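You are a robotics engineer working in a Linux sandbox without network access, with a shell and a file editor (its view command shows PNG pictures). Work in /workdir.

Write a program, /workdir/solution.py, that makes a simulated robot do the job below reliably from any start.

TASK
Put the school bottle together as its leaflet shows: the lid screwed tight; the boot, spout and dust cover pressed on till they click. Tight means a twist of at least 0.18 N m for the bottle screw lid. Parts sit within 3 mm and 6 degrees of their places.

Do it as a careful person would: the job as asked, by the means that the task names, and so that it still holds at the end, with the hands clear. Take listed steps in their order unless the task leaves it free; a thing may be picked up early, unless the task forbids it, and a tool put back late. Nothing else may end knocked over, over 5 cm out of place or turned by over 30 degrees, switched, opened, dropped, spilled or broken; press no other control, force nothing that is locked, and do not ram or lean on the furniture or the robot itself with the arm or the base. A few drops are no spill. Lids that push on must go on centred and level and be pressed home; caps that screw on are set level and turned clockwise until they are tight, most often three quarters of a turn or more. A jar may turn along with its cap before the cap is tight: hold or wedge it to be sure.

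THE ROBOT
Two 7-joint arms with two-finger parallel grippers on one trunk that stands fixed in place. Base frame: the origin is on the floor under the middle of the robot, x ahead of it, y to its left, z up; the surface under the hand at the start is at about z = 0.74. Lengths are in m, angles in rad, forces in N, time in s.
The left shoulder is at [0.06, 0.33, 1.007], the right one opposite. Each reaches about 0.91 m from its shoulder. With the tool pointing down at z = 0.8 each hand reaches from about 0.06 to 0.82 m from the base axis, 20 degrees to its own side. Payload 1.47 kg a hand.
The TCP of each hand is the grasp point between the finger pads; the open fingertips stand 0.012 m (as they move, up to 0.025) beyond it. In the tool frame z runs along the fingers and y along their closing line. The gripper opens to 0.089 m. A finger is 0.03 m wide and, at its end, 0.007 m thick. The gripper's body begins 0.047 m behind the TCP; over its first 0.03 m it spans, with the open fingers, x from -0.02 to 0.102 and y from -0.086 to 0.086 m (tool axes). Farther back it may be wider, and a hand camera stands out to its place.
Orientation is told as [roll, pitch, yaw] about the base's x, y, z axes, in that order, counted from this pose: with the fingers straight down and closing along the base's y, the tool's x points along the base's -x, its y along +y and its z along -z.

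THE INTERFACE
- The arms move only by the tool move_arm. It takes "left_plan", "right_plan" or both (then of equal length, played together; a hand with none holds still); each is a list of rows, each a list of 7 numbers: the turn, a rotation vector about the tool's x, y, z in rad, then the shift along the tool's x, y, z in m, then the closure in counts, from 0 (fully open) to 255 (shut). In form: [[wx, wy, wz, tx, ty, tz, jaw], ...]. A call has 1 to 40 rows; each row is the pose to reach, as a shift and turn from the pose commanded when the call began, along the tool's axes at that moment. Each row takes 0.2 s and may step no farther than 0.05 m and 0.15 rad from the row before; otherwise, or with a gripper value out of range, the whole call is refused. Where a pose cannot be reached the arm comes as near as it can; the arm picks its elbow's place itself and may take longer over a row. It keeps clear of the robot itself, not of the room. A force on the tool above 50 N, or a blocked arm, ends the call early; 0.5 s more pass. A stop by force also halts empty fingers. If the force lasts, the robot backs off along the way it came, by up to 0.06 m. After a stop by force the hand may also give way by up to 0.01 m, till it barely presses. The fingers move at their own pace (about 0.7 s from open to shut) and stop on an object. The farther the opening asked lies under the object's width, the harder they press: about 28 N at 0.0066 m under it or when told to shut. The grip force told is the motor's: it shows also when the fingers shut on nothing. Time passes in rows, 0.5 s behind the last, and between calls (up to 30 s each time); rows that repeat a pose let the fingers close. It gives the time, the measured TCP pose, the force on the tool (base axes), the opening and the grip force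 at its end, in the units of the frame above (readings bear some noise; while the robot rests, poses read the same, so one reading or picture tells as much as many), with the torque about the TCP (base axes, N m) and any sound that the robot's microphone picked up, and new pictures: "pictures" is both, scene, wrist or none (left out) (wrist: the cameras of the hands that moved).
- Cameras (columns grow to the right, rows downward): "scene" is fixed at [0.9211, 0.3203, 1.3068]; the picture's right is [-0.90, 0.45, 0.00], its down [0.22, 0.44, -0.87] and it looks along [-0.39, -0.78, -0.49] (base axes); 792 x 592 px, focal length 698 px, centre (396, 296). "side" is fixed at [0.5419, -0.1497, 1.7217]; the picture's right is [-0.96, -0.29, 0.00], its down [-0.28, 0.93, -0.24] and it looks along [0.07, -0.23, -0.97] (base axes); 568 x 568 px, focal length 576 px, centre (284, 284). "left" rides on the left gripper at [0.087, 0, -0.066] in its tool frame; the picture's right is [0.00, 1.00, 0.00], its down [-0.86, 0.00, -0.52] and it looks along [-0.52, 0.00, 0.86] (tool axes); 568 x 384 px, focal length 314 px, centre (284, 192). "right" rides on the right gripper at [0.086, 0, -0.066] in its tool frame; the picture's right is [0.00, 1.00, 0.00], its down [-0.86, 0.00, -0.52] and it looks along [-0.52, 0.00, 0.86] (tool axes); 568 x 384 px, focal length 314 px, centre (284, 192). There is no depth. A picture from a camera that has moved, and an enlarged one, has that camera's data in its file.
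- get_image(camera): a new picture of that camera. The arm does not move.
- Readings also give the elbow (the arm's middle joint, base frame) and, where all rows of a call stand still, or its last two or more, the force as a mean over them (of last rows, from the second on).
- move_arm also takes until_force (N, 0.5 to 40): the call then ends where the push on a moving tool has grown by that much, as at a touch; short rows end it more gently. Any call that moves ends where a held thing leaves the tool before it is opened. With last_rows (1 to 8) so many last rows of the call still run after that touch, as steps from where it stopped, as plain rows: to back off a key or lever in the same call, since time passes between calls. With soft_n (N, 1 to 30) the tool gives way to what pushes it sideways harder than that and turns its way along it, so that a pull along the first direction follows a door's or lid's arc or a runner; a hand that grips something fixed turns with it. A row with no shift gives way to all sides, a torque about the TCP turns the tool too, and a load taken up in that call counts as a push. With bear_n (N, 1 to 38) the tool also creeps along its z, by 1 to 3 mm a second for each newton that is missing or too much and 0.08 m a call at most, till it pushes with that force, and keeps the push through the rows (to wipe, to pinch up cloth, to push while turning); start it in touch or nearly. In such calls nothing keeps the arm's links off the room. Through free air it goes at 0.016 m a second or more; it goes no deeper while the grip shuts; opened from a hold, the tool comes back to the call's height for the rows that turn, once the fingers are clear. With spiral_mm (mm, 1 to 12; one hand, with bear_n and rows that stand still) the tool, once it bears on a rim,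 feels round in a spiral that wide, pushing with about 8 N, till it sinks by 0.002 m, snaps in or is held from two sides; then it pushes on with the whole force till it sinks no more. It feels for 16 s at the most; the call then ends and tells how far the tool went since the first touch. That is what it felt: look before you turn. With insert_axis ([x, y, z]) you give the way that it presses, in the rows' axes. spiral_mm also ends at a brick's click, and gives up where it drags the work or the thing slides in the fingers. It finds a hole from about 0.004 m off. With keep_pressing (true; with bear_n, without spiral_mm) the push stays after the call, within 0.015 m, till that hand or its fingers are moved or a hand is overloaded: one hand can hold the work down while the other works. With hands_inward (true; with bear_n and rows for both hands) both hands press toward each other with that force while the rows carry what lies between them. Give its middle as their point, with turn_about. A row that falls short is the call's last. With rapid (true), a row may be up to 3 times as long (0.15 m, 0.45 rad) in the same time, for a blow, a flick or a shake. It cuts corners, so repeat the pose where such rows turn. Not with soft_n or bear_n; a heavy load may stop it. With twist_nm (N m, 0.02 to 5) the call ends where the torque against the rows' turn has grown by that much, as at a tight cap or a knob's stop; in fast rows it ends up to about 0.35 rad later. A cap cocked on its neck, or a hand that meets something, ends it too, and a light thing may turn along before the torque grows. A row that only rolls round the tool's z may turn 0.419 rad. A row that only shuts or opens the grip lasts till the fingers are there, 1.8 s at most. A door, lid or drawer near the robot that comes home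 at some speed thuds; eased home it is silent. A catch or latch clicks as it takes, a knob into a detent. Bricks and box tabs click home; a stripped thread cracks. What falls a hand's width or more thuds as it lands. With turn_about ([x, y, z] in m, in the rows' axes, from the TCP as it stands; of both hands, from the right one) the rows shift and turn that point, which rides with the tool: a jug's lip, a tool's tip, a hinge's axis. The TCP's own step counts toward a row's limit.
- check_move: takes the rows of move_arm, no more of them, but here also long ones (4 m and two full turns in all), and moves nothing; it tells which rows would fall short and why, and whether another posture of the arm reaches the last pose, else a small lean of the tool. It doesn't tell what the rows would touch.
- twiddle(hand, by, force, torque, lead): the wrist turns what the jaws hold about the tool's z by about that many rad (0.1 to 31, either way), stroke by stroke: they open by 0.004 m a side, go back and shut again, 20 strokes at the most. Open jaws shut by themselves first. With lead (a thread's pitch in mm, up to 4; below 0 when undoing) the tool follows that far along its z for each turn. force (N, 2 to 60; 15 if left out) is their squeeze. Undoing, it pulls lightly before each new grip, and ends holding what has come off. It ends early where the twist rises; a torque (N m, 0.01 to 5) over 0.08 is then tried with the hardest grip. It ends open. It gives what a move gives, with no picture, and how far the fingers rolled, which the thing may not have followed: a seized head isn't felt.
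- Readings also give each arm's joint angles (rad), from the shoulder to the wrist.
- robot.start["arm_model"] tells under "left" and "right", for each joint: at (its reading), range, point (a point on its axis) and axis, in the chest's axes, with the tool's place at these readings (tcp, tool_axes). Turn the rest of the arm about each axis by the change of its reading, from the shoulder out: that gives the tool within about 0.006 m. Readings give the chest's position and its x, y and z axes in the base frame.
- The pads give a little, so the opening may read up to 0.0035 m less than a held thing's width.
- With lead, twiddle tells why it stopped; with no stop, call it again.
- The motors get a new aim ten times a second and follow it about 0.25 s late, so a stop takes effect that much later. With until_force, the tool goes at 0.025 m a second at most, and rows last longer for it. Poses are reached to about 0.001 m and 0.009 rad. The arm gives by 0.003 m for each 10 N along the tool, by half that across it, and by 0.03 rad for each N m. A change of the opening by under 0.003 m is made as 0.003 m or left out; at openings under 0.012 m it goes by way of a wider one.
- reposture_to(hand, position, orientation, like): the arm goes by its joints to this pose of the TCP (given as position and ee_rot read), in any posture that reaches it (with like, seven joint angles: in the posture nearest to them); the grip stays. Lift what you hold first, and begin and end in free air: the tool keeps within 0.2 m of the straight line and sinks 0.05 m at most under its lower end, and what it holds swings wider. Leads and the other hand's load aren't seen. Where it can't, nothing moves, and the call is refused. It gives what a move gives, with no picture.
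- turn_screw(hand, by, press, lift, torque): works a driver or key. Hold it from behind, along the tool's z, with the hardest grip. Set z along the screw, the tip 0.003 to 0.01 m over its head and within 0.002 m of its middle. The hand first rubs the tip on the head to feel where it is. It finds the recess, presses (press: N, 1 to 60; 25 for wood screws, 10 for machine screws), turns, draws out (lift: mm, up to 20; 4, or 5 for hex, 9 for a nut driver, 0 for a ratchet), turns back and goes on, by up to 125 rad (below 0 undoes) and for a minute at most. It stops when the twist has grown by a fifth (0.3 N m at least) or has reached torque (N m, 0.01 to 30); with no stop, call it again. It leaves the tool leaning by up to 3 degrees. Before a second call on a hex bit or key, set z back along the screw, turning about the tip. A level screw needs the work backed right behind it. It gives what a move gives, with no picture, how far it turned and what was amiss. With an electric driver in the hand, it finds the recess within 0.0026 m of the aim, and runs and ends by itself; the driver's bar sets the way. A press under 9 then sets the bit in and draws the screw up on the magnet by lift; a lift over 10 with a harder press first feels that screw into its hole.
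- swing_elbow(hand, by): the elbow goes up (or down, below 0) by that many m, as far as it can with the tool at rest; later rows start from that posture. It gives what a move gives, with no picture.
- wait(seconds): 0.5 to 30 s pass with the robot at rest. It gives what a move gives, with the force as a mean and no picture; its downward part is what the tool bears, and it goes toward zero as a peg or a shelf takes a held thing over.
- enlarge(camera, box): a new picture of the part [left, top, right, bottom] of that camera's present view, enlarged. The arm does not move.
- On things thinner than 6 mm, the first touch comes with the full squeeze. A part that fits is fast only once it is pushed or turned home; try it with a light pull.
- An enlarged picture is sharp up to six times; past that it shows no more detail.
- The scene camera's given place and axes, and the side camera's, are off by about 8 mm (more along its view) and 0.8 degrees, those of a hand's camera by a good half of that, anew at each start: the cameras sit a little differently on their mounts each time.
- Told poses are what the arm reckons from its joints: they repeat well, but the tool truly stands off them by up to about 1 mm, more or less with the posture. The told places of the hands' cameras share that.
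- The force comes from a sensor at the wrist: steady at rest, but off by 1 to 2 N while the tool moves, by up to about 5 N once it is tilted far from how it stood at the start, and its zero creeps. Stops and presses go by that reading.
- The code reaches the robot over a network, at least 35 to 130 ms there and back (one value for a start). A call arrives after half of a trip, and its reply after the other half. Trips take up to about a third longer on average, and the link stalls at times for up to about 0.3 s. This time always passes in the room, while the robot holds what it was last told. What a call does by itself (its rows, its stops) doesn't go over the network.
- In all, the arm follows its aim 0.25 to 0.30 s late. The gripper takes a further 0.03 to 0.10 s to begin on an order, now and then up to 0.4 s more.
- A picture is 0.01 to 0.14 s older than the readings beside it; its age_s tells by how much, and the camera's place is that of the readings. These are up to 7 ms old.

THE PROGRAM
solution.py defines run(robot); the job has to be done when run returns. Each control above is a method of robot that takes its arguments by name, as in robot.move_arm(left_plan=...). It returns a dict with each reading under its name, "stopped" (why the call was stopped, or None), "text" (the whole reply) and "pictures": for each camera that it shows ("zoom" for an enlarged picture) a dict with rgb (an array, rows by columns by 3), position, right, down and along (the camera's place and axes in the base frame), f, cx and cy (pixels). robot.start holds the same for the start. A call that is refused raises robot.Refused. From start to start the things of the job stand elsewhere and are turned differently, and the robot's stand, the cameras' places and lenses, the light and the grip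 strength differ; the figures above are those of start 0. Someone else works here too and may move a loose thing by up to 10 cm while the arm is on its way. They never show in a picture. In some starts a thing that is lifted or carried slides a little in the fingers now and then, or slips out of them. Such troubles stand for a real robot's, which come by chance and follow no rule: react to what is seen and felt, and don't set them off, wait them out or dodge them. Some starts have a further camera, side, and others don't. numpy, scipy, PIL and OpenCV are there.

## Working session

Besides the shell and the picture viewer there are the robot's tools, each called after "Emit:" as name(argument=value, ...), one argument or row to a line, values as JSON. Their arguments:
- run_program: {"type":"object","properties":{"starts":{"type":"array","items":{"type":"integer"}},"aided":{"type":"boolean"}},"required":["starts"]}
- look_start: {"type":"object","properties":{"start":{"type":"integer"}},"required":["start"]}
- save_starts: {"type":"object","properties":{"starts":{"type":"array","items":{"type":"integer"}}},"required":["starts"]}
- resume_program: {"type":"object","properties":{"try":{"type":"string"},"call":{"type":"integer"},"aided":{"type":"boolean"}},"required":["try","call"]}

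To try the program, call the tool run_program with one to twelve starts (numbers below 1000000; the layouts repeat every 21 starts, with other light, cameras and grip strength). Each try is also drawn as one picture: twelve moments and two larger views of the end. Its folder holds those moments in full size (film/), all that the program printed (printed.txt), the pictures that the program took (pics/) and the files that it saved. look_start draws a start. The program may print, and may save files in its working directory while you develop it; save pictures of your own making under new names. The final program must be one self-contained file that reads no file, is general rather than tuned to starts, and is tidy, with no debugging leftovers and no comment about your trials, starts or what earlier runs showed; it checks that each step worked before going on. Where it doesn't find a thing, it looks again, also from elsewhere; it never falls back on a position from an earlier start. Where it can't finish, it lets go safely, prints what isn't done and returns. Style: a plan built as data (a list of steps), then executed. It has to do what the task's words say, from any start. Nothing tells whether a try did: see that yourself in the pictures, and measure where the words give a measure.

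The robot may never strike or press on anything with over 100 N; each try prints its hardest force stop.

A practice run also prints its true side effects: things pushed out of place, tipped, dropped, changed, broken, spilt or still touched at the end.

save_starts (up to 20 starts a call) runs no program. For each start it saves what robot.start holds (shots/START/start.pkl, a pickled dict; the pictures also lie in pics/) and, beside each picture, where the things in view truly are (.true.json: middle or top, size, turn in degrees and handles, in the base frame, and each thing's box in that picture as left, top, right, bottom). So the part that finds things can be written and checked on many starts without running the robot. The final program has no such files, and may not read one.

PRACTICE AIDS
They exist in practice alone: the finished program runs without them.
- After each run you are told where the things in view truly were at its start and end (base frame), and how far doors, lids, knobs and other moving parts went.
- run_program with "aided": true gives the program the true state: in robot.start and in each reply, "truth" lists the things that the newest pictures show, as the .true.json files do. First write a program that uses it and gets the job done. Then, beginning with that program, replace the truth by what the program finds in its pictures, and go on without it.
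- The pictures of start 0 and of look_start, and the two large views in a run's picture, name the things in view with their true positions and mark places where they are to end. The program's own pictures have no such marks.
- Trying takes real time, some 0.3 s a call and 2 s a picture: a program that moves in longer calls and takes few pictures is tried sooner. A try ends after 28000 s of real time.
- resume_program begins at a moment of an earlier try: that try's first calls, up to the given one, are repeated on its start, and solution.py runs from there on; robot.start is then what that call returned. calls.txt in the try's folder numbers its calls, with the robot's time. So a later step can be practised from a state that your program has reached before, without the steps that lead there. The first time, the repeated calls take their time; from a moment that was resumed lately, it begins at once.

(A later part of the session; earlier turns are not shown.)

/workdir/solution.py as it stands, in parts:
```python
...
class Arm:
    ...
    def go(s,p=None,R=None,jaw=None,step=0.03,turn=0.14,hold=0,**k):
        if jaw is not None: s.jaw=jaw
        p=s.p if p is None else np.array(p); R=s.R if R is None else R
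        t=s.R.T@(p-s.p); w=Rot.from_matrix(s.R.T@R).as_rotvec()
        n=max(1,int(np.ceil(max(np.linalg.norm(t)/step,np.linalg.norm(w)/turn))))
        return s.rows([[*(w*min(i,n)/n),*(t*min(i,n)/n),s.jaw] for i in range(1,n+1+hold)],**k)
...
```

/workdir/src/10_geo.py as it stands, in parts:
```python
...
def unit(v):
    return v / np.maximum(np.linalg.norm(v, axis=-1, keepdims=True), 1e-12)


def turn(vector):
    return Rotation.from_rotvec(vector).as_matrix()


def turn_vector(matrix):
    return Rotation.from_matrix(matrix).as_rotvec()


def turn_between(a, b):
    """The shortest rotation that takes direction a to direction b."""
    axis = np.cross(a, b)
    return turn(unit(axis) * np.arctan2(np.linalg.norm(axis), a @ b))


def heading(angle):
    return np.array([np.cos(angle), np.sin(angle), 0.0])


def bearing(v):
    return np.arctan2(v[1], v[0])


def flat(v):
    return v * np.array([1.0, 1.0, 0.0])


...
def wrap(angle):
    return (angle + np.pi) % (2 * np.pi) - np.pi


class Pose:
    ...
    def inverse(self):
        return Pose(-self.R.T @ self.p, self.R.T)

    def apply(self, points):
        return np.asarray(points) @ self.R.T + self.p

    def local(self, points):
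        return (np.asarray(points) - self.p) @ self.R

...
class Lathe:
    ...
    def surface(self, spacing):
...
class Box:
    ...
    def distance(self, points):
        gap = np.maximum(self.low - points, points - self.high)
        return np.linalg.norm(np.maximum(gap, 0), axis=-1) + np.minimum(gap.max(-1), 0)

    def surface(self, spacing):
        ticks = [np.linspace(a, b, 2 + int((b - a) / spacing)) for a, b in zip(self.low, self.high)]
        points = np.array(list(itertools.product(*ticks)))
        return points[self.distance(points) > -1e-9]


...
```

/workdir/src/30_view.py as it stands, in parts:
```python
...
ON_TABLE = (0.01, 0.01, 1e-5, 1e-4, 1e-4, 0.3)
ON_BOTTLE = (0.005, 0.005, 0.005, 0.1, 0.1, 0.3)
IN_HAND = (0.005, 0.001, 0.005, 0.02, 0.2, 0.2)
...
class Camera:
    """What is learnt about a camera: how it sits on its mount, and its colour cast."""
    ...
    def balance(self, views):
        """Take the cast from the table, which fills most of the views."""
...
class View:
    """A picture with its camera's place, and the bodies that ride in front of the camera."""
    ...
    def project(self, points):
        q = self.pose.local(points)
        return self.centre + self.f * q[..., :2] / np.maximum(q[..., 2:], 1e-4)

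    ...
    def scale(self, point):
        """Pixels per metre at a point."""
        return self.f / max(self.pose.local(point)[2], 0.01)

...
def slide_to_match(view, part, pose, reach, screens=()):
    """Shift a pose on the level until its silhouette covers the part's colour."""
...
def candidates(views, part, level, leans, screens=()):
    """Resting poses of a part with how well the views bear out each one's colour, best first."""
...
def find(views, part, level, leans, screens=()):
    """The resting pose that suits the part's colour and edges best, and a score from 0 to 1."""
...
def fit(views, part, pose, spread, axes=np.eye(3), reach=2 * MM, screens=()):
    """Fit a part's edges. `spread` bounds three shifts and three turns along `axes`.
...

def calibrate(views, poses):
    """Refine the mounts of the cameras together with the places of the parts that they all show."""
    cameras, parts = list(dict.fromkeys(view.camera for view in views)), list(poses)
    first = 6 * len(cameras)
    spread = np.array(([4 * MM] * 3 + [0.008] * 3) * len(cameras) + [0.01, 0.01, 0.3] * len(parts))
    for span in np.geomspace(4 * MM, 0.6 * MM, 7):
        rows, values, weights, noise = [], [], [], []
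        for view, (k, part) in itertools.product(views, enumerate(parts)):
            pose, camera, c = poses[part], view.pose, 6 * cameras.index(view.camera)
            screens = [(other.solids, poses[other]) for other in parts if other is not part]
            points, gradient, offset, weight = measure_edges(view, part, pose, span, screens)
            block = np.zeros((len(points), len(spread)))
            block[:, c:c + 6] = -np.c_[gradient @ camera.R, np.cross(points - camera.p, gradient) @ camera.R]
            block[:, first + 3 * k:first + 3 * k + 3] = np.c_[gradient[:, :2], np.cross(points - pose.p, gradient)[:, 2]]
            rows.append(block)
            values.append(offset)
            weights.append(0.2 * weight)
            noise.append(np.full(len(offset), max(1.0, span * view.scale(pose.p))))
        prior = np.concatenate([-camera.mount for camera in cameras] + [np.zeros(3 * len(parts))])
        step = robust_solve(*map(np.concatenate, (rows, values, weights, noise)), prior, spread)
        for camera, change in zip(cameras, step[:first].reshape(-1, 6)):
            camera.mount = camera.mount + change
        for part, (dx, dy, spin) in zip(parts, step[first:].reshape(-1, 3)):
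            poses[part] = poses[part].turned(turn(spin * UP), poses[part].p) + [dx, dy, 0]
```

```bash
cd /workdir; cat > src/40_arm.py <<'E'
# ---------------------------------------------------------------- the arms

DOWN = np.diag([-1.0, 1.0, -1.0])
WIDEST = 0.0889     # opening of the gripper
STRETCH = 0.628     # farthest that the wrist is asked to go from the shoulder
SWING = 2.7         # farthest that the last joint is asked to turn from its middle


class Retry(Exception):
    """An attempt went wrong in a way that beginning the step again can mend."""


def tool(yaw, pitch=0.0):
    """Fingers down, or leaning by `pitch` toward the heading `yaw`; the camera is on the other side."""
    return turn(yaw * UP) @ turn([0, -pitch, 0]) @ DOWN


def fingertip(opening):
    """How far the linkage holds the fingertips beyond the TCP."""
    return np.sqrt(0.055 ** 2 - (0.0355 - (WIDEST - opening) / 2) ** 2) - 0.030


def fingers(opening):
    half, tip = opening / 2, fingertip(opening)
    return [Box((-0.016, 0.016), (side * half, side * (half + thick)), z) for side in (-1, 1)
            for thick, z in ((0.008, (tip - 0.012, tip)), (0.016, (-0.06, tip - 0.012)))]


def hand(opening):
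    knuckle = 0.055 + 0.35 * opening
    return fingers(opening) + [Box((-0.02, 0.02), (-knuckle, knuckle), (-0.09, -0.035)),
                               Box((-0.034, 0.034), (-0.052, 0.052), (-0.16, -0.06)),
                               Box((-0.057, -0.03), (-0.019, 0.019), (-0.12, -0.08)),
                               Box((0.07, 0.11), (-0.017, 0.017), (-0.1, -0.058)),
                               Box((0.03, 0.08), (-0.015, 0.015), (-0.125, -0.085)),
                               Box((-0.052, 0.052), (-0.052, 0.052), (-0.29, -0.16))]


class Arm:
    def __init__(self, robot, side):
        self.robot, self.side, self.opening = robot, side, WIDEST
        self.shoulder = np.add(robot.start["chest position"], robot.start["arm_model"][side]["point"][1])
        self.read(robot.start)

    def read(self, reply):
        def reading(name):
            return np.array(reply[f"{self.side}_{name}"], float)

        self.pose = Pose(reading("position"), Rotation.from_euler("xyz", reading("ee_rot")).as_matrix() @ DOWN)
        self.width, self.squeeze = float(reading("gripper_width")), float(reading("gripper_force"))
        self.force, self.moment = reading("wrist_force"), reading("moment")
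        self.stopped, self.text = reply.get("stopped"), reply.get("text", "")

    def heard(self, *sounds):
        return any(sound in line for line in self.text.splitlines() if line.startswith("heard") for sound in sounds)

    def middle_yaw(self, point):
        return bearing(point - self.shoulder) + np.pi

    def angles(self, pose):
        """The yaw, unwrapped as the last joint turns, and the lean as a turn in the yawed frame."""
        lean, middle = turn_between(-UP, pose.axis), self.middle_yaw(pose.p)
        yaw = middle + wrap(bearing(-(lean.T @ pose.R)[:, 0]) - middle)
        return np.r_[yaw, turn(-yaw * UP) @ turn_vector(lean)]

    def swing(self, pose):
        return self.angles(pose)[0] - self.middle_yaw(pose.p)

    def stretch(self, pose):
        flange = pose.p - 0.247 * pose.axis
        wrist = flange + 0.076 * turn_between(-UP, pose.axis) @ unit(flat(self.shoulder - flange))
        return np.linalg.norm(wrist - self.shoulder)

    def reaches(self, pose):
        return 0.22 < self.stretch(pose) < STRETCH and abs(self.swing(pose)) < SWING

    def drawn_in(self, pose):
        """The pose, brought toward the shoulder as far as the arm needs."""
        for _ in range(30):
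            if self.stretch(pose) < STRETCH:
                break
            pose = pose + 0.005 * unit(flat(self.shoulder - pose.p))
        return pose

    def line(self, start, end, step=0.03):
        a, b = self.angles(start), self.angles(end)
        count = int(np.ceil(max(np.linalg.norm(end.p - start.p) / step, np.linalg.norm(b - a) / 0.12, 1)))
        return [Pose(p, turn(angles[0] * UP) @ turn(angles[1:]) @ DOWN)
                for p, angles in zip(np.linspace(start.p, end.p, count + 1), np.linspace(a, b, count + 1))][1:]

    def play(self, poses, **options):
        """One call of move_arm through the poses."""
        jaw = np.clip(255 * (1 - self.opening / WIDEST), 0, 255)
        rows = [np.r_[turn_vector(self.pose.R.T @ pose.R), self.pose.local(pose.p), jaw].tolist() for pose in poses]
        self.read(self.robot.move_arm(**{self.side + "_plan": rows}, **options))

    def follow(self, poses, **options):
        """Go through the poses; False if the move was stopped on the way."""
        while poses:
            count = next((k for k, pose in enumerate(poses)
                          if k == 36 or np.linalg.norm(turn_vector(self.pose.R.T @ pose.R)) > 1.9), len(poses))
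            now, poses = poses[:count], poses[count:]
            self.play(now, **options)
            if self.stopped:
                return False
            if np.linalg.norm(self.pose.p - now[-1].p) > 0.008:
                raise Retry(f"the {self.side} arm fell short")
        return True

    def move(self, target, step=0.03, **options):
        return self.follow(self.line(self.pose, target, step), **options)

    def settle(self, target, within=0.3 * MM):
        for _ in range(3):
            if np.linalg.norm(self.pose.p - target.p) < within:
                break
            self.play(self.line(self.pose, target, 0.01) + [target])

    def grip(self, opening):
        self.opening = np.clip(opening, 0, WIDEST)
        self.play([self.pose])


E
cat > src/50_bench.py <<'E'
# ---------------------------------------------------------------- the bench

class Bench:
    """Knows where things are, and moves the right hand among them."""

    def __init__(self, robot):
        self.robot, self.right, self.left = robot, Arm(robot, "right"), Arm(robot, "left")
        self.camera = Camera("right")
        self.level = 0.74
        self.places = {}
        self.fitted = []
        self.held = self.in_hand = None
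        self.clutter = np.zeros((0, 3))

    # ---- seeing

    def bodies(self, *but):
        """What may hide a part: the other parts, and the left hand."""
        bodies = [(part.solids, pose) for part, pose in self.places.items() if part not in but]
        if self.held and self.held not in but:
            bodies.append((self.held.solids, self.right.pose * self.in_hand))
        return bodies + [(hand(self.left.width), self.left.pose)]

    def view(self, reply, name):
        self.right.read(reply)
        return View(reply["pictures"][name], self.camera, [(fingers(self.right.width), self.right.pose)])

    def look(self):
        self.right.play([self.right.pose] * 2)
        return self.view(self.robot.get_image(camera="right"), "right")

    def zoom(self, view, part, pose):
        corners = view.project(pose.apply(part.cloud))
        low, high = np.clip([corners.min(0), corners.max(0)], 0, view.size)
        size = view.size * np.clip(((high - low + 0.012 * view.scale(pose.p)) / view.size).max(), 1 / 5, 1)
        corner = np.clip((low + high - size) / 2, 0, view.size - size)
        return self.view(self.robot.enlarge(camera="right", box=[int(v) for v in (*corner, *(corner + size))]), "zoom")

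    def locate(self, view, part, spread=ON_TABLE):
        """Measure a part that should be in the view, near its known place."""
        screens = self.bodies(part)
        pose, score = slide_to_match(view, part, self.places[part], 0.012, screens)
        pose, _ = fit([view], part, pose, spread, reach=3 * MM, screens=screens)
        pose, support = fit([self.zoom(view, part, pose)], part, pose, spread, reach=1.2 * MM, screens=screens)
        log("locate", part, pose, score, support)
        if score < 0.3 or support < 0.35:
            del self.places[part]
            raise Retry(f"the {part.name} is not where it was")
        self.places[part] = pose
        return pose

    def survey_views(self, middle, swings):
        views = []
        for swing in swings:
            yaw = self.right.middle_yaw(middle) + swing
            self.travel(self.right.drawn_in(Pose(flat(middle) - 0.12 * heading(yaw) + (self.level + 0.32) * UP, tool(yaw))))
            views.append(self.look())
        return views

    def search(self, views, parts):
        for part in parts:
            pose, score = find(views, part, self.level, [0.0], self.bodies(part))
            log("search", part, pose, score)
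            if score > 0.5:
                self.places[part] = pose

    def map_table(self, views):
        """Mark on a grid where the table is bare and where unknown things stand on it."""
        self.cell = 0.005
        x, y = np.meshgrid(np.arange(0.1, 1.05, self.cell), np.arange(-0.9, 0.2, self.cell), indexing="ij")
        self.grid = np.stack([x, y, np.full_like(x, self.level)], -1)
        points = self.grid.reshape(-1, 3)
        seen, table, wood = np.zeros((3, len(points)))
        for view in views:
            sees = view.sees(points, self.bodies())
            column, row = np.clip(view.project(points), 0, view.size - 1).round().astype(int).T
            seen += sees
            table += sees & view.table[row, column]
            wood += sees & view.wood[row, column]
        known = np.zeros(len(points), bool)
        for part, pose in self.places.items():
            known |= np.linalg.norm(flat(points - pose.apply(part.middle)), axis=1) < part.size + 0.008

        def cleaned(mask, *operations):
            mask = mask.reshape(x.shape).astype(np.uint8)
            for operation in operations:
                mask = cv2.morphologyEx(mask, operation, np.ones((3, 3)))
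            return mask

        self.bare = cleaned(known | (table > 0.4 * seen), cv2.MORPH_OPEN, cv2.MORPH_CLOSE)
        border = self.grid[cleaned(~known & (seen > 1) & (wood == 0), cv2.MORPH_CLOSE, cv2.MORPH_OPEN,
                                   cv2.MORPH_GRADIENT) > 0][::8]
        self.clutter = np.vstack([border + height * UP for height in np.arange(0.01, 0.17, 0.03)])

    # ---- keeping clear

    def obstacles(self, *but):
        clouds = [pose.apply(part.cloud[::2]) for part, pose in self.places.items() if part not in but]
        return np.vstack(clouds + [self.left.pose.apply(box.surface(0.012)) for box in hand(self.left.width)])

    def clearance(self, poses, opening, cloud, load=True):
        """The least gap between the cloud and the hand, with what it holds, at any of the poses."""
        gap, boxes = 0.05, hand(opening)
        for pose in poses:
            near = pose.local(cloud[np.linalg.norm(cloud - (pose.p - 0.07 * pose.axis), axis=1) < 0.28])
            if len(near):
                gap = min(gap, *(box.distance(near).min() for box in boxes))
                for solid in self.held.solids if self.held and load else ():
                    gap = min(gap, solid.bounds.distance(self.in_hand.local(near) - solid.centre).min())
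        return gap

    def travel(self, target):
        """Go up, across and down to a pose, as low as is safe."""
        arm, cloud = self.right, np.vstack([self.obstacles(), self.clutter])
        opening, best = max(arm.width, arm.opening), None
        wanted = min(0.025, *(self.clearance([end], opening, cloud) - 0.002 for end in (arm.pose, target)))
        for lift in np.arange(0, 0.33, 0.02):
            height = max(arm.pose.p[2], target.p[2]) + lift
            over = [arm.drawn_in(end + (height - end.p[2]) * UP) for end in (arm.pose, target)]
            legs = [arm.line(arm.pose, over[0]), [arm.drawn_in(pose) for pose in arm.line(*over)], arm.line(over[1], target)]
            spare = min(self.clearance(legs[1], opening, cloud) - (0.025 if lift else max(wanted, 0.012)),
                        self.clearance(legs[0] + legs[2], opening, cloud) - min(wanted, 0.004))
            if best is None or spare > best[0]:
                best = spare, legs
            if spare >= 0:
                break
        for leg in best[1]:
            gap = arm.pose.inverse() * leg[-1]
            if (np.linalg.norm(gap.p) > 1.5 * MM or np.linalg.norm(turn_vector(gap.R)) > 0.015) and not arm.follow(leg):
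                raise Retry("the hand was stopped on its way: " + arm.stopped)


E
```

```text
(no output)
```

```bash
cd /workdir; python - <<'E'
s=open('src/30_view.py').read()
s=s.replace("def calibrate(views, poses):","def calibrate(views, poses, shift, twist):").replace("[4 * MM] * 3 + [0.008] * 3","[shift] * 3 + [twist] * 3")
s=s.replace("    first = 6 * len(cameras)\n","    first, before = 6 * len(cameras), np.concatenate([camera.mount for camera in cameras])\n")
s=s.replace("prior = np.concatenate([-camera.mount for camera in cameras] + [np.zeros(3 * len(parts))])","prior = np.r_[before - np.concatenate([camera.mount for camera in cameras]), np.zeros(3 * len(parts))]")
s=s.replace("np.geomspace(4 * MM, 0.6 * MM, 7)","np.geomspace(shift, shift / 8, 6).repeat(2)")
open('src/30_view.py','w').write(s)
E
cat > src/60_job.py <<'E'
# ---------------------------------------------------------------- handling

class Job(Bench):

    def hold_pose(self, place, yaw):
        """The left hand round the bottle between boot and band, nearly level, its camera on top."""
        return Pose(flat(place) + (self.level + 0.052) * UP - 0.006 * heading(yaw), tool(yaw + np.pi, 0.14 - np.pi / 2))

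    def choose_spot(self):
        """Bare table that both hands reach, as far as may be from the parts and the edge."""
        room = cv2.distanceTransform(self.bare, cv2.DIST_L2, 5) * self.cell
        best, best_score = None, -np.inf
        for spot, margin in zip(self.grid[::2, ::2].reshape(-1, 3), room[::2, ::2].ravel()):
            yaw = bearing(spot - self.left.shoulder)
            if margin < 0.045 or not self.left.reaches(self.hold_pose(spot, yaw)):
                continue
            if not 0.3 < np.linalg.norm(flat(spot - self.right.shoulder)) < 0.6:
                continue
            score = 2 * min(margin, 0.07) + 0.3 * min(margin, 0.11)
            for part, pose in self.places.items():
                offset = flat(pose.apply(part.middle) - spot)
                distance = np.linalg.norm(offset)
                if part is not BOOT:
                    score -= 5 * max(0, 0.06 + part.size * (part is not BOTTLE) + 0.035 * (part is BOTTLE) - distance)
                if part not in (BOOT, BOTTLE):
                    score -= 0.7 * max(0, 0.14 - distance)
                if part in (LID, SPOUT, COVER):
                    behind = np.clip(offset @ heading(yaw), -0.25, 0) * heading(yaw)
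                    score -= 1.5 * max(0, 0.13 - np.linalg.norm(offset - behind))
            score -= 5 * max(0, 0.15 - np.linalg.norm(flat(self.clutter - spot), axis=1).min(initial=1))
            if score > best_score:
                best, best_score = spot, score
        log("spot", best, best_score)
        if best is None:
            raise Retry("no clear spot in reach of both hands")
        return best

    def survey(self):
        self.left.move(Pose(self.left.shoulder + [0.3, -0.08, 0.08], tool(0.5)), step=0.04)
        views = self.survey_views(self.right.shoulder + [0.56, 0, 0], (-2.6, -1.3, 0.0, 1.4))
        self.camera.balance(views)
        rough = {part: found[0][0] for part in PARTS
                 if (found := candidates(views, part, self.level, [0.0])) and found[0][1] > 0.55}
        calibrate(views, rough, 5 * MM, 0.008)
        log("mount", self.camera.mount * 1e3, len(rough))
        self.search(views, PARTS)
        self.map_table(views)
        self.spot = self.choose_spot()

    def feel_table(self):
        arm = self.right
        arm.opening = 0.0
        touch = min((Pose(self.spot + fingertip(0) * UP, tool(arm.middle_yaw(self.spot) + swing))
                     for swing in np.linspace(-2.4, 2.4, 13)),
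                    key=lambda pose: -self.clearance([pose], 0.02, self.obstacles()))
        self.travel(touch + 0.06 * UP)
        arm.move(touch + 0.012 * UP, until_force=6)
        touched = not arm.move(touch + -0.015 * UP, step=0.0015, until_force=3)
        rise = arm.pose.p[2] - fingertip(0) - 0.5 * MM - self.level
        log("table", rise)
        arm.move(touch + 0.06 * UP)
        if not touched:
            raise Retry("no table under the chosen spot")
        self.level += rise
        self.spot = self.spot + rise * UP
        self.places = {part: pose + rise * UP for part, pose in self.places.items()}

    # ---- taking a part

    def grasp_at(self, part, pose, R):
        """The tool pose that has the part between the pads, their lowest corner at the part's grip height."""
        slope = R[:, 0] @ pose.axis
        across = -0.007 * np.clip(slope / 0.4, -1, 1)
        crossing = pose.apply((part.tip + (0.015 - abs(across)) * abs(slope)) * UP)
        return Pose(crossing - R @ [across, 0, fingertip(part.width)], R)

    def backed(self, part, grasp):
        return grasp + -(part.height - part.tip + 0.03) * grasp.axis

    def plan_grasp(self, part):
        arm, pose, options = self.right, self.places[part], []
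        others = self.obstacles(part)
        if part is LOOP:
            yaws = bearing(pose.R[:, 0]) + np.add.outer([0, np.pi], [-0.3, -0.15, 0, 0.15, 0.3]).ravel()
        else:
            yaws = arm.middle_yaw(pose.p) + np.linspace(-2.6, 2.6, 27)
        for yaw, pitch in itertools.product(yaws, (0, -0.1, -0.2, -0.3, -0.42, -0.55, -0.7, -0.85, 0.15, 0.3, 0.5)):
            grasp = self.grasp_at(part, pose, tool(yaw, pitch))
            above = self.backed(part, grasp)
            if arm.reaches(grasp + 0.01 * UP) and arm.reaches(above):
                cost = abs(pitch) + 0.01 * abs(arm.swing(grasp) - arm.swing(arm.pose)) + 0.02 * (pitch > 0)
                options.append((cost, grasp, above))
        best, best_cost = None, np.inf
        for cost, grasp, above in sorted(options, key=lambda option: option[0]):
            if cost >= best_cost:
                break
            way = arm.line(above, grasp, 0.02) + [above]
            gap = self.clearance(way, part.width + 0.02, others)
            cost += 4 * max(0, 0.03 - gap) + 100 * max(0, 0.008 - gap)
            cost += 6 * max(0, 0.035 - self.clearance(way, part.width + 0.02, self.clutter))
            if cost < best_cost and gap > 0.001:
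                best, best_cost = grasp, cost
        if best is None:
            raise Retry(f"no way to take the {part.name}")
        log("grasp", part, arm.swing(best), arm.angles(best)[1:], best_cost)
        return best

    def pick(self, part):
        arm = self.right
        if part not in self.places:
            raise Retry(f"the {part.name} has not been found")
        planned = self.plan_grasp(part)
        arm.opening = min(WIDEST, part.width + 0.02)
        self.travel(self.backed(part, planned))
        grasp = self.grasp_at(part, self.locate(self.look(), part), planned.R)
        arm.move(self.backed(part, grasp))
        if not arm.move(grasp, step=0.005, until_force=6):
            raise Retry(f"the hand met something on its way to the {part.name}")
        pose = self.locate(self.look(), part)
        arm.settle(self.grasp_at(part, pose, planned.R), 0.5 * MM)
        arm.grip(part.width - (0.007 if part is BOOT else 0.012))
        log("closed", part, arm.width, arm.squeeze, arm.force)
        if not part.width - 0.0085 < arm.width < part.width + 0.002:
            raise Retry(f"the {part.name} is not between the fingers")
        del self.places[part]
        self.held, self.in_hand = part, arm.pose.inverse() * pose
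        self.in_hand.p[1] -= self.in_hand.apply(part.tip * UP)[1]
        self.seen_in_hand = self.in_hand
        self.seen_in_hand = self.see_load(self.look())
        if not arm.move(arm.pose + 0.012 * UP):
            raise Retry(f"the {part.name} did not come up")

    def see_load(self, view):
        arm, part = self.right, self.held
        pose = arm.pose * self.seen_in_hand
        pose, _ = fit([view], part, pose, IN_HAND, arm.pose.R, reach=3 * MM)
        pose, support = fit([self.zoom(view, part, pose)], part, pose, IN_HAND, arm.pose.R, reach=1.2 * MM)
        seen = arm.pose.inverse() * pose
        log("load", part, (seen.p - self.in_hand.p) * 1e3, np.degrees(np.cross(self.in_hand.axis, seen.axis)), support)
        return seen

    def release(self):
        arm, part = self.right, self.held
        self.places[part] = arm.pose * self.in_hand
        arm.grip(part.width + 0.012)
        self.held = None
        self.withdraw()

    def withdraw(self):
        """Back the open fingers out along their axis, till they are over the things near them."""
        arm = self.right
        cloud = self.obstacles()
        near = cloud[np.linalg.norm(flat(cloud - arm.pose.p), axis=1) < 0.04]
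        depth = fingertip(0) + 0.012 - arm.pose.local(near)[:, 2].min(initial=1)
        if depth > 0:
            arm.move(arm.drawn_in(arm.pose + -min(depth, 0.12) * arm.pose.axis), step=0.015)

    # ---- putting a part

    def aside(self, pose):
        """The pose from which the camera sees past the held part to what would lie under it."""
        return pose + -0.045 * unit(flat(pose.R[:, 0]))

    def plan_put(self, foot, rise):
        """The tool pose that has the held part's foot at `foot`, coming down by `rise`."""
        arm, part, options = self.right, self.held, []
        others = np.vstack([self.obstacles(*self.fitted), self.clutter])
        for spin in np.radians(np.arange(0, 360, 5)):
            put = Pose(foot, turn(spin * UP)) * self.in_hand.inverse()
            way = [put, put + rise * UP, self.aside(put + rise * UP)]
            if not all(map(arm.reaches, way)):
                continue
            cost = 50 * max(0, 0.02 - self.clearance(way, part.width + 0.012, others, load=False))
            if part is LOOP:
                cost += abs(wrap(spin - bearing(foot - self.left.shoulder) + np.pi / 2))
            cost += 0.1 * abs(arm.swing(put) - (2.4 if part is LID else arm.swing(arm.pose)))
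            options.append((cost, spin))
        if not options:
            raise Retry(f"no way to bring the {part.name} to its place")
        return turn(min(options)[1] * UP)

    def stand(self, place):
        """Set the held part on the table and let go."""
        arm = self.right
        R = self.plan_put(place, 0.02)
        self.travel(Pose(place + 0.02 * UP, R) * self.in_hand.inverse())
        put = Pose(place, R) * self.in_hand.inverse()
        arm.move(put + -0.003 * UP, step=0.002, until_force=3)
        log("stand", (arm.pose.p - put.p) * 1e3, arm.width)
        self.release()

    def start_with(self, part):
        self.pick(part)
        self.stand(self.spot)
        self.fitted.append(part)
        views = []
        for swing in sorted((-2.1, 0.0, 2.1), key=lambda swing: swing * -self.right.swing(self.right.pose)):
            over = Pose(self.spot + 0.07 * UP, tool(self.right.middle_yaw(self.spot) + swing))
            while self.clearance([over], self.right.width, self.obstacles(part)) < 0.015:
                over = over + 0.02 * UP
            self.travel(over)
            views.append(self.zoom(self.look(), part, self.places[part]))
        poses = {part: fit(views, part, self.places[part], ON_TABLE, reach=4 * MM)[0]}
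        calibrate(views, poses, 2 * MM, 0.002)
        self.places.update(poses)
        log("mount", self.camera.mount * 1e3)
        log("locate", part, poses[part], 0, 0)

    def locate_base(self, view, base):
        before = self.places[base]
        shift = self.locate(view, base).p - before.p
        for part in self.fitted:
            if part is not base:
                self.places[part] = self.places[part] + shift

    def bring(self, part):
        """Take the part and lower it onto the bottle till it touches. Returns the tool pose for its seat."""
        arm, rise = self.right, part.entry - part.seat
        self.pick(part)
        R = self.plan_put(self.places[part.base].p + part.seat * UP, rise + 0.012)

        def seated():
            return Pose(self.places[part.base].p + part.seat * UP, R) * self.in_hand.inverse()

        self.travel(self.aside(seated() + (rise + 0.012) * UP))
        view = self.look()
        self.see_load(view)
        self.locate_base(view, part.base)
        put = seated()
        arm.move(put + (rise + 0.012) * UP, step=0.012)
        arm.settle(put + (rise + 0.005) * UP)
        for force in (3, 5, 7):
            arm.move(put + -0.001 * UP, step=0.002, until_force=force)
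            log("lowered", part, (arm.pose.p - put.p) * 1e3, arm.force, arm.width)
            if arm.pose.p[2] - put.p[2] < (0.004 if part in (BAND, LOOP, BASKET, BOTTLE) else 0.02):
                break
        return put

    def press(self, put):
        """Push down, harder step by step and holding the line, till it clicks."""
        arm = self.right
        for force in range(6, 39, 4):
            aim = Pose(flat(put.p) + arm.pose.p[2] * UP, put.R)
            arm.play([aim] * 7, bear_n=force, insert_axis=(-UP @ arm.pose.R).tolist())
            log("press", force, (arm.pose.p - put.p) * 1e3, turn_vector(arm.pose.R @ put.R.T) * 1e3, arm.force, arm.heard("snap"), arm.heard("pop"), arm.stopped)
            if arm.heard("snap", "click"):
                return True
        return False

    def inspect(self, part):
        """Look at the part on the bottle; how far it is from its seat, and its lean."""
        arm, base = self.right, self.places[part.base]
        top = max(self.places[other].p[2] + other.height for other in (*self.fitted, part))
        R = tool(arm.angles(arm.pose)[0])
        self.travel(Pose(flat(base.p) + (top + 0.035) * UP, R))
        view = self.look()
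        self.places[part] = Pose(base.p + part.seat * UP, turn(bearing(self.places[part].R[:, 0]) * UP))
        pose = self.locate(view, part, ON_BOTTLE)
        log("inspect", part, (pose.p - base.p - part.seat * UP) * 1e3, np.degrees(pose.lean))
        self.places[part] = Pose(flat(pose.p) + (base.p[2] + part.seat) * UP, turn(bearing(pose.R[:, 0]) * UP))
        self.fitted.append(part)

    def slip_on(self, part):
        self.bring(part)
        self.release()
        self.inspect(part)

    def click_on(self, part):
        self.press(self.bring(part))
        self.release()
        self.inspect(part)

    # ---- the lid

    def hold_bottle(self):
        arm, place = self.left, self.places[BOTTLE].p
        grasp = self.hold_pose(place, bearing(place - arm.shoulder))
        before = grasp + -0.09 * unit(flat(grasp.axis))
        self.travel(self.right.drawn_in(self.right.pose + [0.05, -0.1, 0.06]))
        arm.move(before + 0.2 * UP + -0.03 * unit(flat(grasp.axis)))
        log("left", arm.pose.p, arm.text)
        arm.move(before, step=0.02)
        arm.move(grasp, step=0.005, until_force=8)
        log("left", (arm.pose.p - grasp.p) * 1e3, arm.force, arm.stopped)
        arm.settle(grasp, 0.5 * MM)
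        arm.grip(0.04)
        log("left", arm.width, arm.squeeze, arm.force, arm.text)

    def let_go_bottle(self):
        arm = self.left
        arm.grip(WIDEST)
        arm.move(arm.pose + -0.1 * unit(flat(arm.pose.axis)), step=0.015)
        arm.move(arm.pose + 0.2 * UP + -0.03 * unit(flat(arm.pose.axis)))
        arm.move(Pose(arm.shoulder + [0.3, -0.08, 0.08], tool(0.5)), step=0.04)

    def screw_on(self, part):
        arm = self.right
        put = self.bring(part)
        axis, turned, slow = self.places[BOTTLE].p, 0.0, False
        for stroke in range(6):
            while arm.swing(arm.pose) > -SWING + 0.1:
                step = 0.015 if slow else 0.1
                count = 4 if slow else int(min(10, 1 + (arm.swing(arm.pose) + SWING - 0.1) / step))
                yaw = arm.angles(arm.pose)[0]
                aims = [Pose(flat(axis) + arm.pose.p[2] * UP - flat(tool(yaw - k * step) @ self.in_hand.p), tool(yaw - k * step))
                        for k in range(1, count + 1)]
                arm.play(aims, bear_n=8, twist_nm=0.3 if slow else 0.08)
                turned += yaw - arm.angles(arm.pose)[0]
                log("turn", turned, (arm.pose.p - put.p) * 1e3, arm.force, arm.moment, arm.heard(""), bool(arm.stopped))
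                slow = abs(arm.moment[2]) > 0.07 or bool(arm.stopped)
                if abs(arm.moment[2]) > 0.3:
                    self.release()
                    return self.inspect(part)
            arm.grip(part.width + 0.01)
            again = Pose(flat(axis) + arm.pose.p[2] * UP, tool(arm.middle_yaw(axis) + 2.6))
            arm.move(again)
            arm.settle(again)
            arm.grip(part.width - 0.012)
            self.in_hand.p[:2] = 0


# ---------------------------------------------------------------- the plan

PLAN = [
    ("find the parts and a clear spot", Job.survey),
    ("feel the height of the table", Job.feel_table),
    ("stand the boot on the clear spot", Job.start_with, BOOT),
    ("press the bottle into the boot", Job.click_on, BOTTLE),
    ("slide the grip band down the bottle", Job.slip_on, BAND),
    ("lay the carry loop round the neck", Job.slip_on, LOOP),
    ("hang the fruit basket in the mouth", Job.slip_on, BASKET),
    ("hold the bottle", Job.hold_bottle),
    ("screw the lid tight", Job.screw_on, LID),
    ("press the spout on", Job.click_on, SPOUT),
    ("press the dust cover on", Job.click_on, COVER),
    ("let go of the bottle", Job.let_go_bottle),
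]


def run(robot):
    job = Job(robot)
    for text, action, *arguments in PLAN:
        log("==", text)
        action(job, *arguments)
E
cat > dev/hook.py <<'E'


import pickle as _pk, traceback as _tb, time as _time
_TN={'bottle boot':BOOT,'school bottle':BOTTLE,'grip band':BAND,'carry loop':LOOP,'fruit basket insert':BASKET,'bottle screw lid':LID,'drinking spout':SPOUT,'dust cover':COVER}
_S=dict(truth={},n=0,pics=[],lines=[],t=0,k=0)
def _fmt(x):
    if isinstance(x,Part): return x.name
    if isinstance(x,Pose): return _fmt(x.p*1e3)+('' if x.lean<.002 else ' lean %.1f'%np.degrees(x.lean))
    if isinstance(x,np.ndarray): return '['+' '.join('%.*f'%(1 if np.abs(x).max()>3 else 2,v) for v in x.ravel())+']'
    if isinstance(x,(float,np.floating)): return '%.4f'%x if abs(x)<.1 else '%.2f'%x
    if isinstance(x,str) and '\n' in x: return ' | '.join(l[:200] for l in x.split('\n') if l.startswith(('left_joint','right_joint','left_elbow')) or not l.startswith(("left_","right_","chest","time_s","stops so")))
    return str(x)[:160]
def _true(part):
    t=_S['truth'].get(part)
    if not t: return ''
    a=np.radians(t['yaw']); p=np.array(t['centre'])-(0.012*heading(a) if part is LOOP else 0)
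    return ' T[%.0f %.0f %.0f] tilt %s'%(p[0]*1e3,p[1]*1e3,t['foot_top_z'][0]*1e3,t['tilt'])
def log(*a):
    parts=[x for x in a if isinstance(x,Part)]
    _S['lines'].append('%3d/%-3d '%(_S['n'],len(_S['pics']))+' '.join(_fmt(x) for x in a)+(_true(parts[0]) if parts and a[0] in('locate','search','inspect') else ''))
class _Proxy:
    def __init__(s,r): s._r=r; s.start=r.start; s.Refused=r.Refused
    def __getattr__(s,name):
        f=getattr(s._r,name)
        def call(**k):
            r=f(**k); _S['n']+=1
            if r.get('truth') is not None and r.get('pictures'): _S['truth']={_TN[t['name']]:t for t in r['truth'] if t['name'] in _TN}
            for cam,p in (r.get('pictures') or {}).items():
                j=_S['job']
                _S['pics'].append(dict(n=_S['n'],cam=k.get('camera'),kind=cam,pic={**p,'rgb':cv2.imencode('.png',p['rgb'])[1]},read={q:v for q,v in r.items() if q not in('pictures','text')},mount=j.camera.mount.copy(),cast=j.camera.cast,level=j.level,places={q.name:(v.p,v.R) for q,v in j.places.items()},held=j.held and (j.held.name,j.in_hand.p,j.in_hand.R)))
            t=r.get('text','')
            odd=[l[:200] for l in t.split('\n') if l.startswith('heard') or 'reach' in l or 'clear of' in l]
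            if r.get('stopped') and 'as much as was asked' not in r['stopped']: odd.append(r['stopped'][:200])
            if odd: log('   !',*odd)
            return r
        return call
_init=Job.__init__
def _init2(s,robot): _init(s,robot); _S['job']=s
Job.__init__=_init2
_run=run
def run(robot):
    t=_time.process_time()
    try: _run(_Proxy(robot))
    except Exception: log(_tb.format_exc()[-900:].replace('\n',' | ')); print(_tb.format_exc()[-700:])
    finally:
        open('log.txt','w').write('\n'.join(_S['lines'])+'\ncpu %.0f\n'%(_time.process_time()-t)); _pk.dump(_S['pics'],open('pics.pkl','wb'))
E
cat > dev/build.sh <<'E'
#!/bin/bash
cd /workdir
if [ "$1" = final ]; then cat src/*.py | grep -vE '^\s*log\(' > solution.py; else cat src/*.py dev/hook.py > solution.py; fi
python -c "import ast;ast.parse(open('solution.py').read())" && wc -l solution.py
E
chmod +x dev/build.sh; dev/build.sh
```

```text
1188 solution.py
```

Emit:
run_program(
  starts=[4],
  aided=true,
)

```text
start 4: the program ran to its end; ended at 7 s after 5 calls; force stops 0; side effects: none; picture: runs/014_start4/film.png
truly, at the start (base frame, m): bottle boot middle [0.638, -0.386, 0.755], turned -122.0 degrees; grip band middle [0.558, -0.552, 0.751], turned -66.0 degrees; carry loop middle [0.452, -0.471, 0.744], turned -145.0 degrees; fruit basket insert middle [0.698, -0.271, 0.771], turned -61.0 degrees; school bottle middle [0.747, -0.152, 0.813], turned -116.0 degrees; bottle screw lid middle [0.552, -0.434, 0.755], turned -120.0 degrees; drinking spout middle [0.514, -0.258, 0.752], turned -111.0 degrees; dust cover middle [0.583, -0.27, 0.757], turned -129.0 degrees; green felt marker middle [0.302, -0.588, 0.748], turned -41.0 degrees; pink felt marker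 middle [0.338, -0.624, 0.748], turned -48.0 degrees; red felt marker middle [0.382, -0.669, 0.748], turned -43.0 degrees; blue felt marker middle [0.419, -0.705, 0.748], turned -49.0 degrees; yellow marker cap middle [0.238, -0.692, 0.759], turned -45.0 degrees; purple marker cap middle [0.194, -0.648, 0.759], turned -45.0 degrees; pink marker cap middle [0.198, -0.731, 0.759], turned -45.0 degrees; red marker cap middle [0.154, -0.687, 0.759], turned -45.0 degrees
truly, at the end (base frame, m): bottle boot middle [0.638, -0.386, 0.755], turned -122.0 degrees; grip band middle [0.558, -0.552, 0.751], turned -66.0 degrees; carry loop middle [0.452, -0.471, 0.744], turned -145.0 degrees; fruit basket insert middle [0.698, -0.271, 0.771], turned -61.0 degrees; school bottle middle [0.747, -0.152, 0.813], turned -116.0 degrees; bottle screw lid middle [0.552, -0.434, 0.755], turned -120.0 degrees; drinking spout middle [0.514, -0.258, 0.752], turned -111.0 degrees; dust cover middle [0.583, -0.27, 0.757], turned -129.0 degrees; packed supply bin middle [0.673, 0.43, 0.906], turned -51.0 degrees; green felt marker middle [0.302, -0.588, 0.748], turned -41.0 degrees; pink felt marker middle [0.338, -0.624, 0.748], turned -48.0 degrees; red felt marker middle [0.382, -0.669, 0.748], turned -43.0 degrees; school bottle leaflet middle [0.777, -0.676, 0.873], turned -131.0 degrees; backpack middle [0.632, 0.379, 0.796], turned 135.0 degrees; blue felt marker middle [0.419, -0.705, 0.748], turned -49.0 degrees
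views
    views.append(self.look())
                 ~~~~~~~~~^^
  File "solution.py", line 696, in look
    return self.view(self.robot.get_image(camera="right"), "right")
           ~~~~~~~~~^^^^^^^^^^^^^^^^^^^^^^^^^^^^^^^^^^^^^^^^^^^^^^^
  File "solution.py", line 691, in view
    self.right.read(reply)
    ~~~~~~~~~~~~~~~^^^^^^^
  File "solution.py", line 592, in read
    self.pose = Pose(reading("position"), Rotation.from_euler("xyz", reading("ee_rot")).as_matrix() @ DOWN)
                     ~~~~~~~^^^^^^^^^^^^
  File "solution.py", line 590, in reading
    return np.array(reply[f"{self.side}_{name}"], float)
                    ~~~~~^^^^^^^^^^^^^^^^^^^^^^^
KeyError: 'right_position'
```

```bash
cd /workdir; cut -c1-260 $(ls -d runs/* | tail -1)/log.txt
```

```text
  0/0   == find the parts and a clear spot
  5/1     ~~~~~~^^^^^^^^^^^^^^^^^ |   File "solution.py", line 838, in survey |     views = self.survey_views(self.right.shoulder + [0.56, 0, 0], (-2.6, -1.3, 0.0, 1.4)
cpu 0
```

```bash
cd /workdir; python - <<'E'
s=open('src/50_bench.py').read()
s=s.replace('''        self.right.read(reply)
        return View(reply["pictures"][name], self.camera, [(fingers(self.right.width), self.right.pose)])
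''','''        view = View(reply["pictures"][name], self.camera)
        view.hand = view.told * self.hand_from_camera
        view.screens.append((fingers(self.right.width), view.hand))
        return view
''').replace('''        self.camera = Camera("right")
''','''        self.camera = Camera("right")
        self.hand_from_camera = View(robot.start["pictures"]["right"], self.camera).told.inverse() * self.right.pose
''')
open('src/50_bench.py','w').write(s)
s=open('src/60_job.py').read()
s=s.replace('''        pose = arm.pose * self.seen_in_hand
        pose, _ = fit([view], part, pose, IN_HAND, arm.pose.R, reach=3 * MM)
        pose, support = fit([self.zoom(view, part, pose)], part, pose, IN_HAND, arm.pose.R, reach=1.2 * MM)
        seen = arm.pose.inverse() * pose
''','''        pose, _ = fit([view], part, view.hand * self.seen_in_hand, IN_HAND, view.hand.R, reach=3 * MM)
        close = self.zoom(view, part, pose)
        pose, support = fit([close], part, pose, IN_HAND, close.hand.R, reach=1.2 * MM)
        seen = close.hand.inverse() * pose
''')
open('src/60_job.py','w').write(s)
E
dev/build.sh
```

```text
1191 solution.py
```

Emit:
run_program(
  starts=[4],
  aided=true,
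)

```text
start 4: the program ran to its end; ended at 153 s after 99 calls; force stops 0; side effects: none; picture: runs/015_start4/film.png
truly, at the start (base frame, m): bottle boot middle [0.638, -0.386, 0.755], turned -122.0 degrees; grip band middle [0.558, -0.552, 0.751], turned -66.0 degrees; carry loop middle [0.452, -0.471, 0.744], turned -145.0 degrees; fruit basket insert middle [0.698, -0.271, 0.771], turned -61.0 degrees; school bottle middle [0.747, -0.152, 0.813], turned -116.0 degrees; bottle screw lid middle [0.552, -0.434, 0.755], turned -120.0 degrees; drinking spout middle [0.514, -0.258, 0.752], turned -111.0 degrees; dust cover middle [0.583, -0.27, 0.757], turned -129.0 degrees; green felt marker middle [0.302, -0.588, 0.748], turned -41.0 degrees; pink felt marker middle [0.338, -0.624, 0.748], turned -48.0 degrees; red felt marker middle [0.382, -0.669, 0.748], turned -43.0 degrees; blue felt marker middle [0.419, -0.705, 0.748], turned -49.0 degrees; yellow marker cap middle [0.238, -0.692, 0.759], turned -45.0 degrees; purple marker cap middle [0.194, -0.648, 0.759], turned -45.0 degrees; pink marker cap middle [0.198, -0.731, 0.759], turned -45.0 degrees; red marker cap middle [0.154, -0.687, 0.759], turned -45.0 degrees
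truly, at the end (base frame, m): bottle boot middle [0.641, -0.18, 0.755], turned -87.0 degrees; grip band middle [0.558, -0.552, 0.751], turned -66.0 degrees; carry loop middle [0.452, -0.471, 0.744], turned -145.0 degrees; fruit basket insert middle [0.698, -0.271, 0.771], turned -61.0 degrees; school bottle middle [0.641, -0.18, 0.818], turned -114.0 degrees; bottle screw lid middle [0.552, -0.434, 0.755], turned -120.0 degrees; drinking spout middle [0.514, -0.258, 0.752], turned -111.0 degrees; dust cover middle [0.583, -0.27, 0.757], turned -129.0 degrees; packed supply bin middle [0.673, 0.43, 0.906], turned -51.0 degrees; backpack middle [0.632, 0.379, 0.796], turned 135.0 degrees
^^^
  File "solution.py", line 1071, in click_on
    self.release()
    ~~~~~~~~~~~~^^
  File "solution.py", line 948, in release
    self.withdraw()
    ~~~~~~~~~~~~~^^
  File "solution.py", line 957, in withdraw
    arm.move(arm.drawn_in(arm.pose + -min(depth, 0.12) * arm.pose.axis), step=0.015)
    ~~~~~~~~^^^^^^^^^^^^^^^^^^^^^^^^^^^^^^^^^^^^^^^^^^^^^^^^^^^^^^^^^^^^^^^^^^^^^^^^
  File "solution.py", line 654, in move
    return self.follow(self.line(self.pose, target, step), **options)
           ~~~~~~~~~~~^^^^^^^^^^^^^^^^^^^^^^^^^^^^^^^^^^^^^^^^^^^^^^^
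  File "solution.py", line 650, in follow
    raise Retry(f"the {self.side} arm fell short")
<run_path>.Retry: the right arm fell short
```

```bash
cd /workdir; cut -c1-260 $(ls -d runs/* | tail -1)/log.txt
```

```text
  0/0   == find the parts and a clear spot
 14/4   mount [2.8 0.0 -6.1 -5.4 1.2 -5.9] 7
 14/4   search boot [637.7 -385.9 740.0] 0.76 T[638 -386 740] tilt 0
 14/4   search bottle [747.1 -150.8 740.0] 0.84 T[747 -152 740] tilt 0
 14/4   search grip band [557.3 -552.6 740.0] 0.80 T[558 -552 740] tilt 0
 14/4   search carry loop [461.2 -464.6 740.0] 0.51 T[462 -464 740] tilt 0
 14/4   search fruit basket [697.7 -270.4 740.0] 0.82 T[698 -271 740] tilt 0
 14/4   search lid [552.1 -433.6 740.0] 0.82 T[552 -434 740] tilt 0
 14/4   search dust cover [582.8 -269.5 740.0] 0.80 T[583 -270 740] tilt 0
 14/4   search spout [513.8 -257.1 740.0] 0.77 T[514 -258 740] tilt 0
 14/4   spot [0.64 -0.18 0.74] 0.0787
 14/4   == feel the height of the table
 18/4   table 0.0000
 19/4   == stand the boot on the clear spot
 19/4   grasp boot 0.60 [0.00 0.00 0.00] 0.0181
 26/6   locate boot [638.0 -386.4 740.0] 0.92 0.97 T[638 -386 740] tilt 0
 31/8   locate boot [637.9 -386.7 740.0] 0.92 0.72 T[638 -386 740] tilt 0
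 32/8   closed boot 0.0559 2.70 [-0.60 0.10 2.00]
 35/10  load boot [-3.8 -1.2 2.6] [-1.07 -2.68 0.00] 0.59
 40/10  stand [-0.14 -0.28 -0.09] 0.0559
 62/16  mount [2.8 0.8 -5.2 -2.7 -0.0 -6.6]
 62/16  locate boot [639.9 -180.3 739.9] 0 0 T[640 -180 740] tilt 0
 62/16  == press the bottle into the boot
 62/16  grasp bottle -2.40 [0.00 -0.15 0.00] 0.17
 67/18  locate bottle [746.8 -151.0 740.0] 0.93 0.88 T[747 -152 740] tilt 0
 72/20  locate bottle [746.5 -151.0 740.0] 0.85 0.86 T[747 -152 740] tilt 0
 74/20  closed bottle 0.0373 27.90 [-0.70 -0.30 0.10]
 77/22  load bottle [0.08 -0.79 -0.35] [0.21 0.09 -0.03] 0.94
 84/24  load bottle [0.18 -0.80 -0.40] [0.22 0.12 -0.03] 0.93
 85/25  locate boot [640.2 -180.6 739.9] 0.90 0.88 T[640 -180 740] tilt 0
 90/25  lowered bottle [0.19 0.59 1.20] [-0.70 -0.20 0.30] 0.0373
 91/25  press 6 [0.39 0.89 1.10] [0.7 3.0 2.0] [-1.3 0.2 4.8] False False None
 92/25  press 10 [0.39 0.29 1.00] [4.7 -1.9 -2.3] [-2.2 0.9 8.7] False False None
 93/25  press 14 [1.09 0.79 0.60] [0.56 -2.75 -0.77] [-3.0 0.3 13.0] False False None
 94/25  press 18 [0.99 0.59 0.50] [0.1 -7.2 1.6] [-2.2 0.7 17.2] False False None
 95/25  press 22 [0.99 0.09 0.70] [-1.6 -6.1 -5.4] [-1.9 0.2 21.7] False False None
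 96/25  press 26 [0.69 0.09 -1.60] [-2.6 -7.7 5.3] [-2.2 0.2 25.6] False False None
 97/25     ! heard: snap
 97/25  press 30 [0.39 0.39 -2.70] [1.10 -1.92 -0.62] [-4.8 0.1 30.0] True False None
 99/25  ll last): |   File "solution.py", line 1188, in run |     try: _run(_Proxy(robot)) |          ~~~~^^^^^^^^^^^^^^^ |   File "solution.py", line 1145, in run |   
cpu 24
```

```bash
cd /workdir; tail -4 runs/015_start4/calls.txt | cut -c1-900; ls runs/015_start4/film | tail -3
```

```text
96 148.1 s move_arm
97 150.2 s move_arm
98 152.1 s move_arm
99 153.3 s move_arm
09_129s.png
10_144s.png
11_153s.png
```

View /workdir/runs/015_start4/film.png

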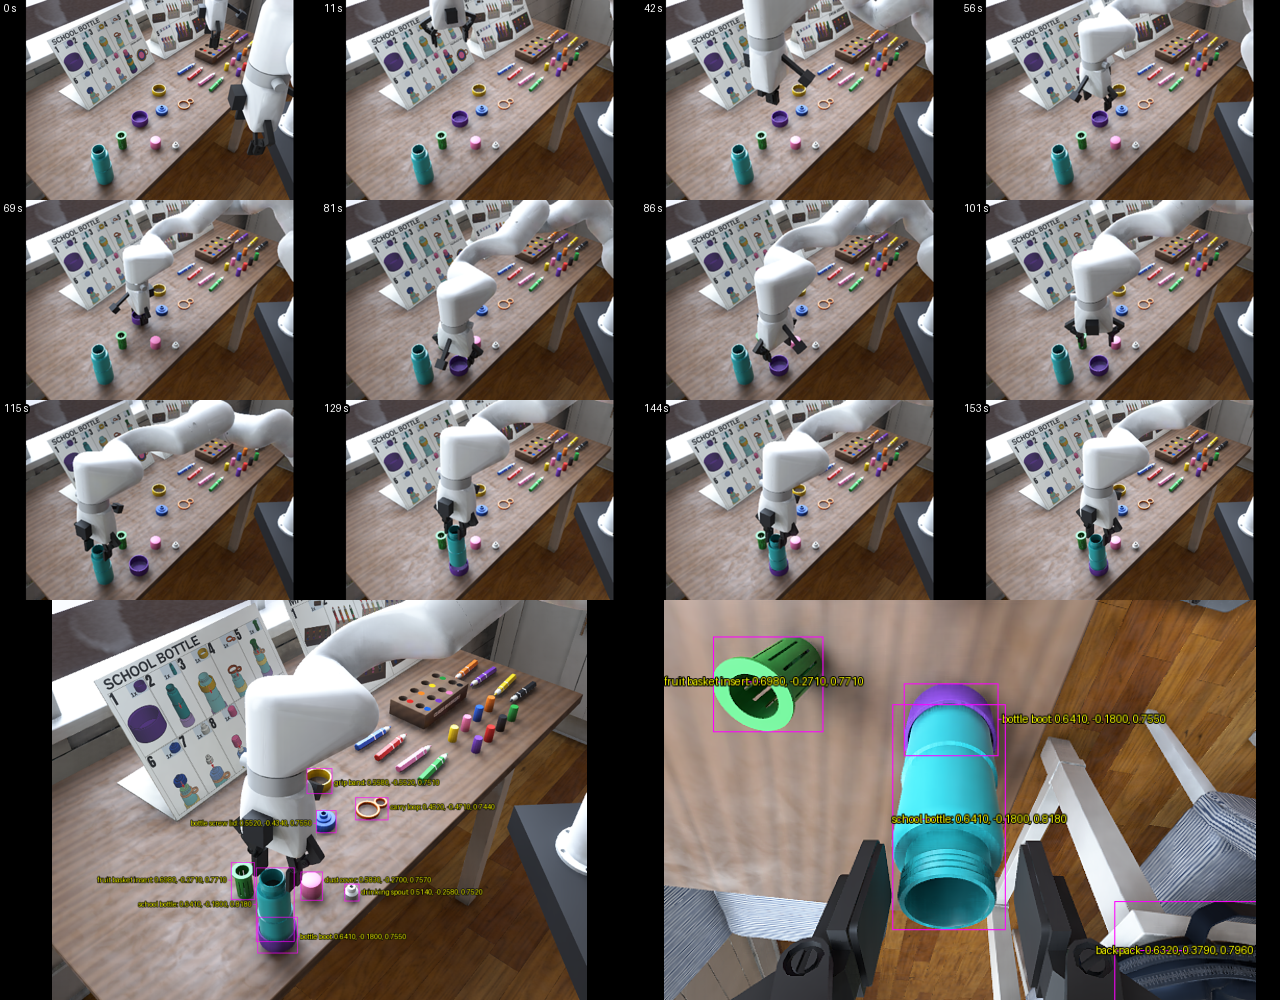

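```bash
cd /workdir; cat src/*.py > solution.py; cat >> solution.py <<'E'
def run(robot):
    def sh(t,r): print(t,r['time_s'],r['right_position'],r['right_ee_rot'],r['right_wrist_force'],r['right_gripper_width'],[l[:200] for l in r['text'].split('\n') if not l.startswith(("left_","right_","chest","time_s","stops so"))])
    sh('start',robot.start); j=255*(1-.0254/.0889)
    sh('still',robot.move_arm(right_plan=[[0,0,0,0,0,0,j]]*3)); j=255*(1-.05/.0889)
    sh('open',robot.move_arm(right_plan=[[0,0,0,0,0,0,j]]))
    sh('up30',robot.move_arm(right_plan=[[0,0,0,0,0,-.01*k,j] for k in (1,2,3)]))
    sh('still',robot.move_arm(right_plan=[[0,0,0,0,0,0,j]]*3))
    sh('up30',robot.move_arm(right_plan=[[0,0,0,0,0,-.01*k,j] for k in (1,2,3)]))
    print(list(robot.start))
E
```

```text
(no output)
```

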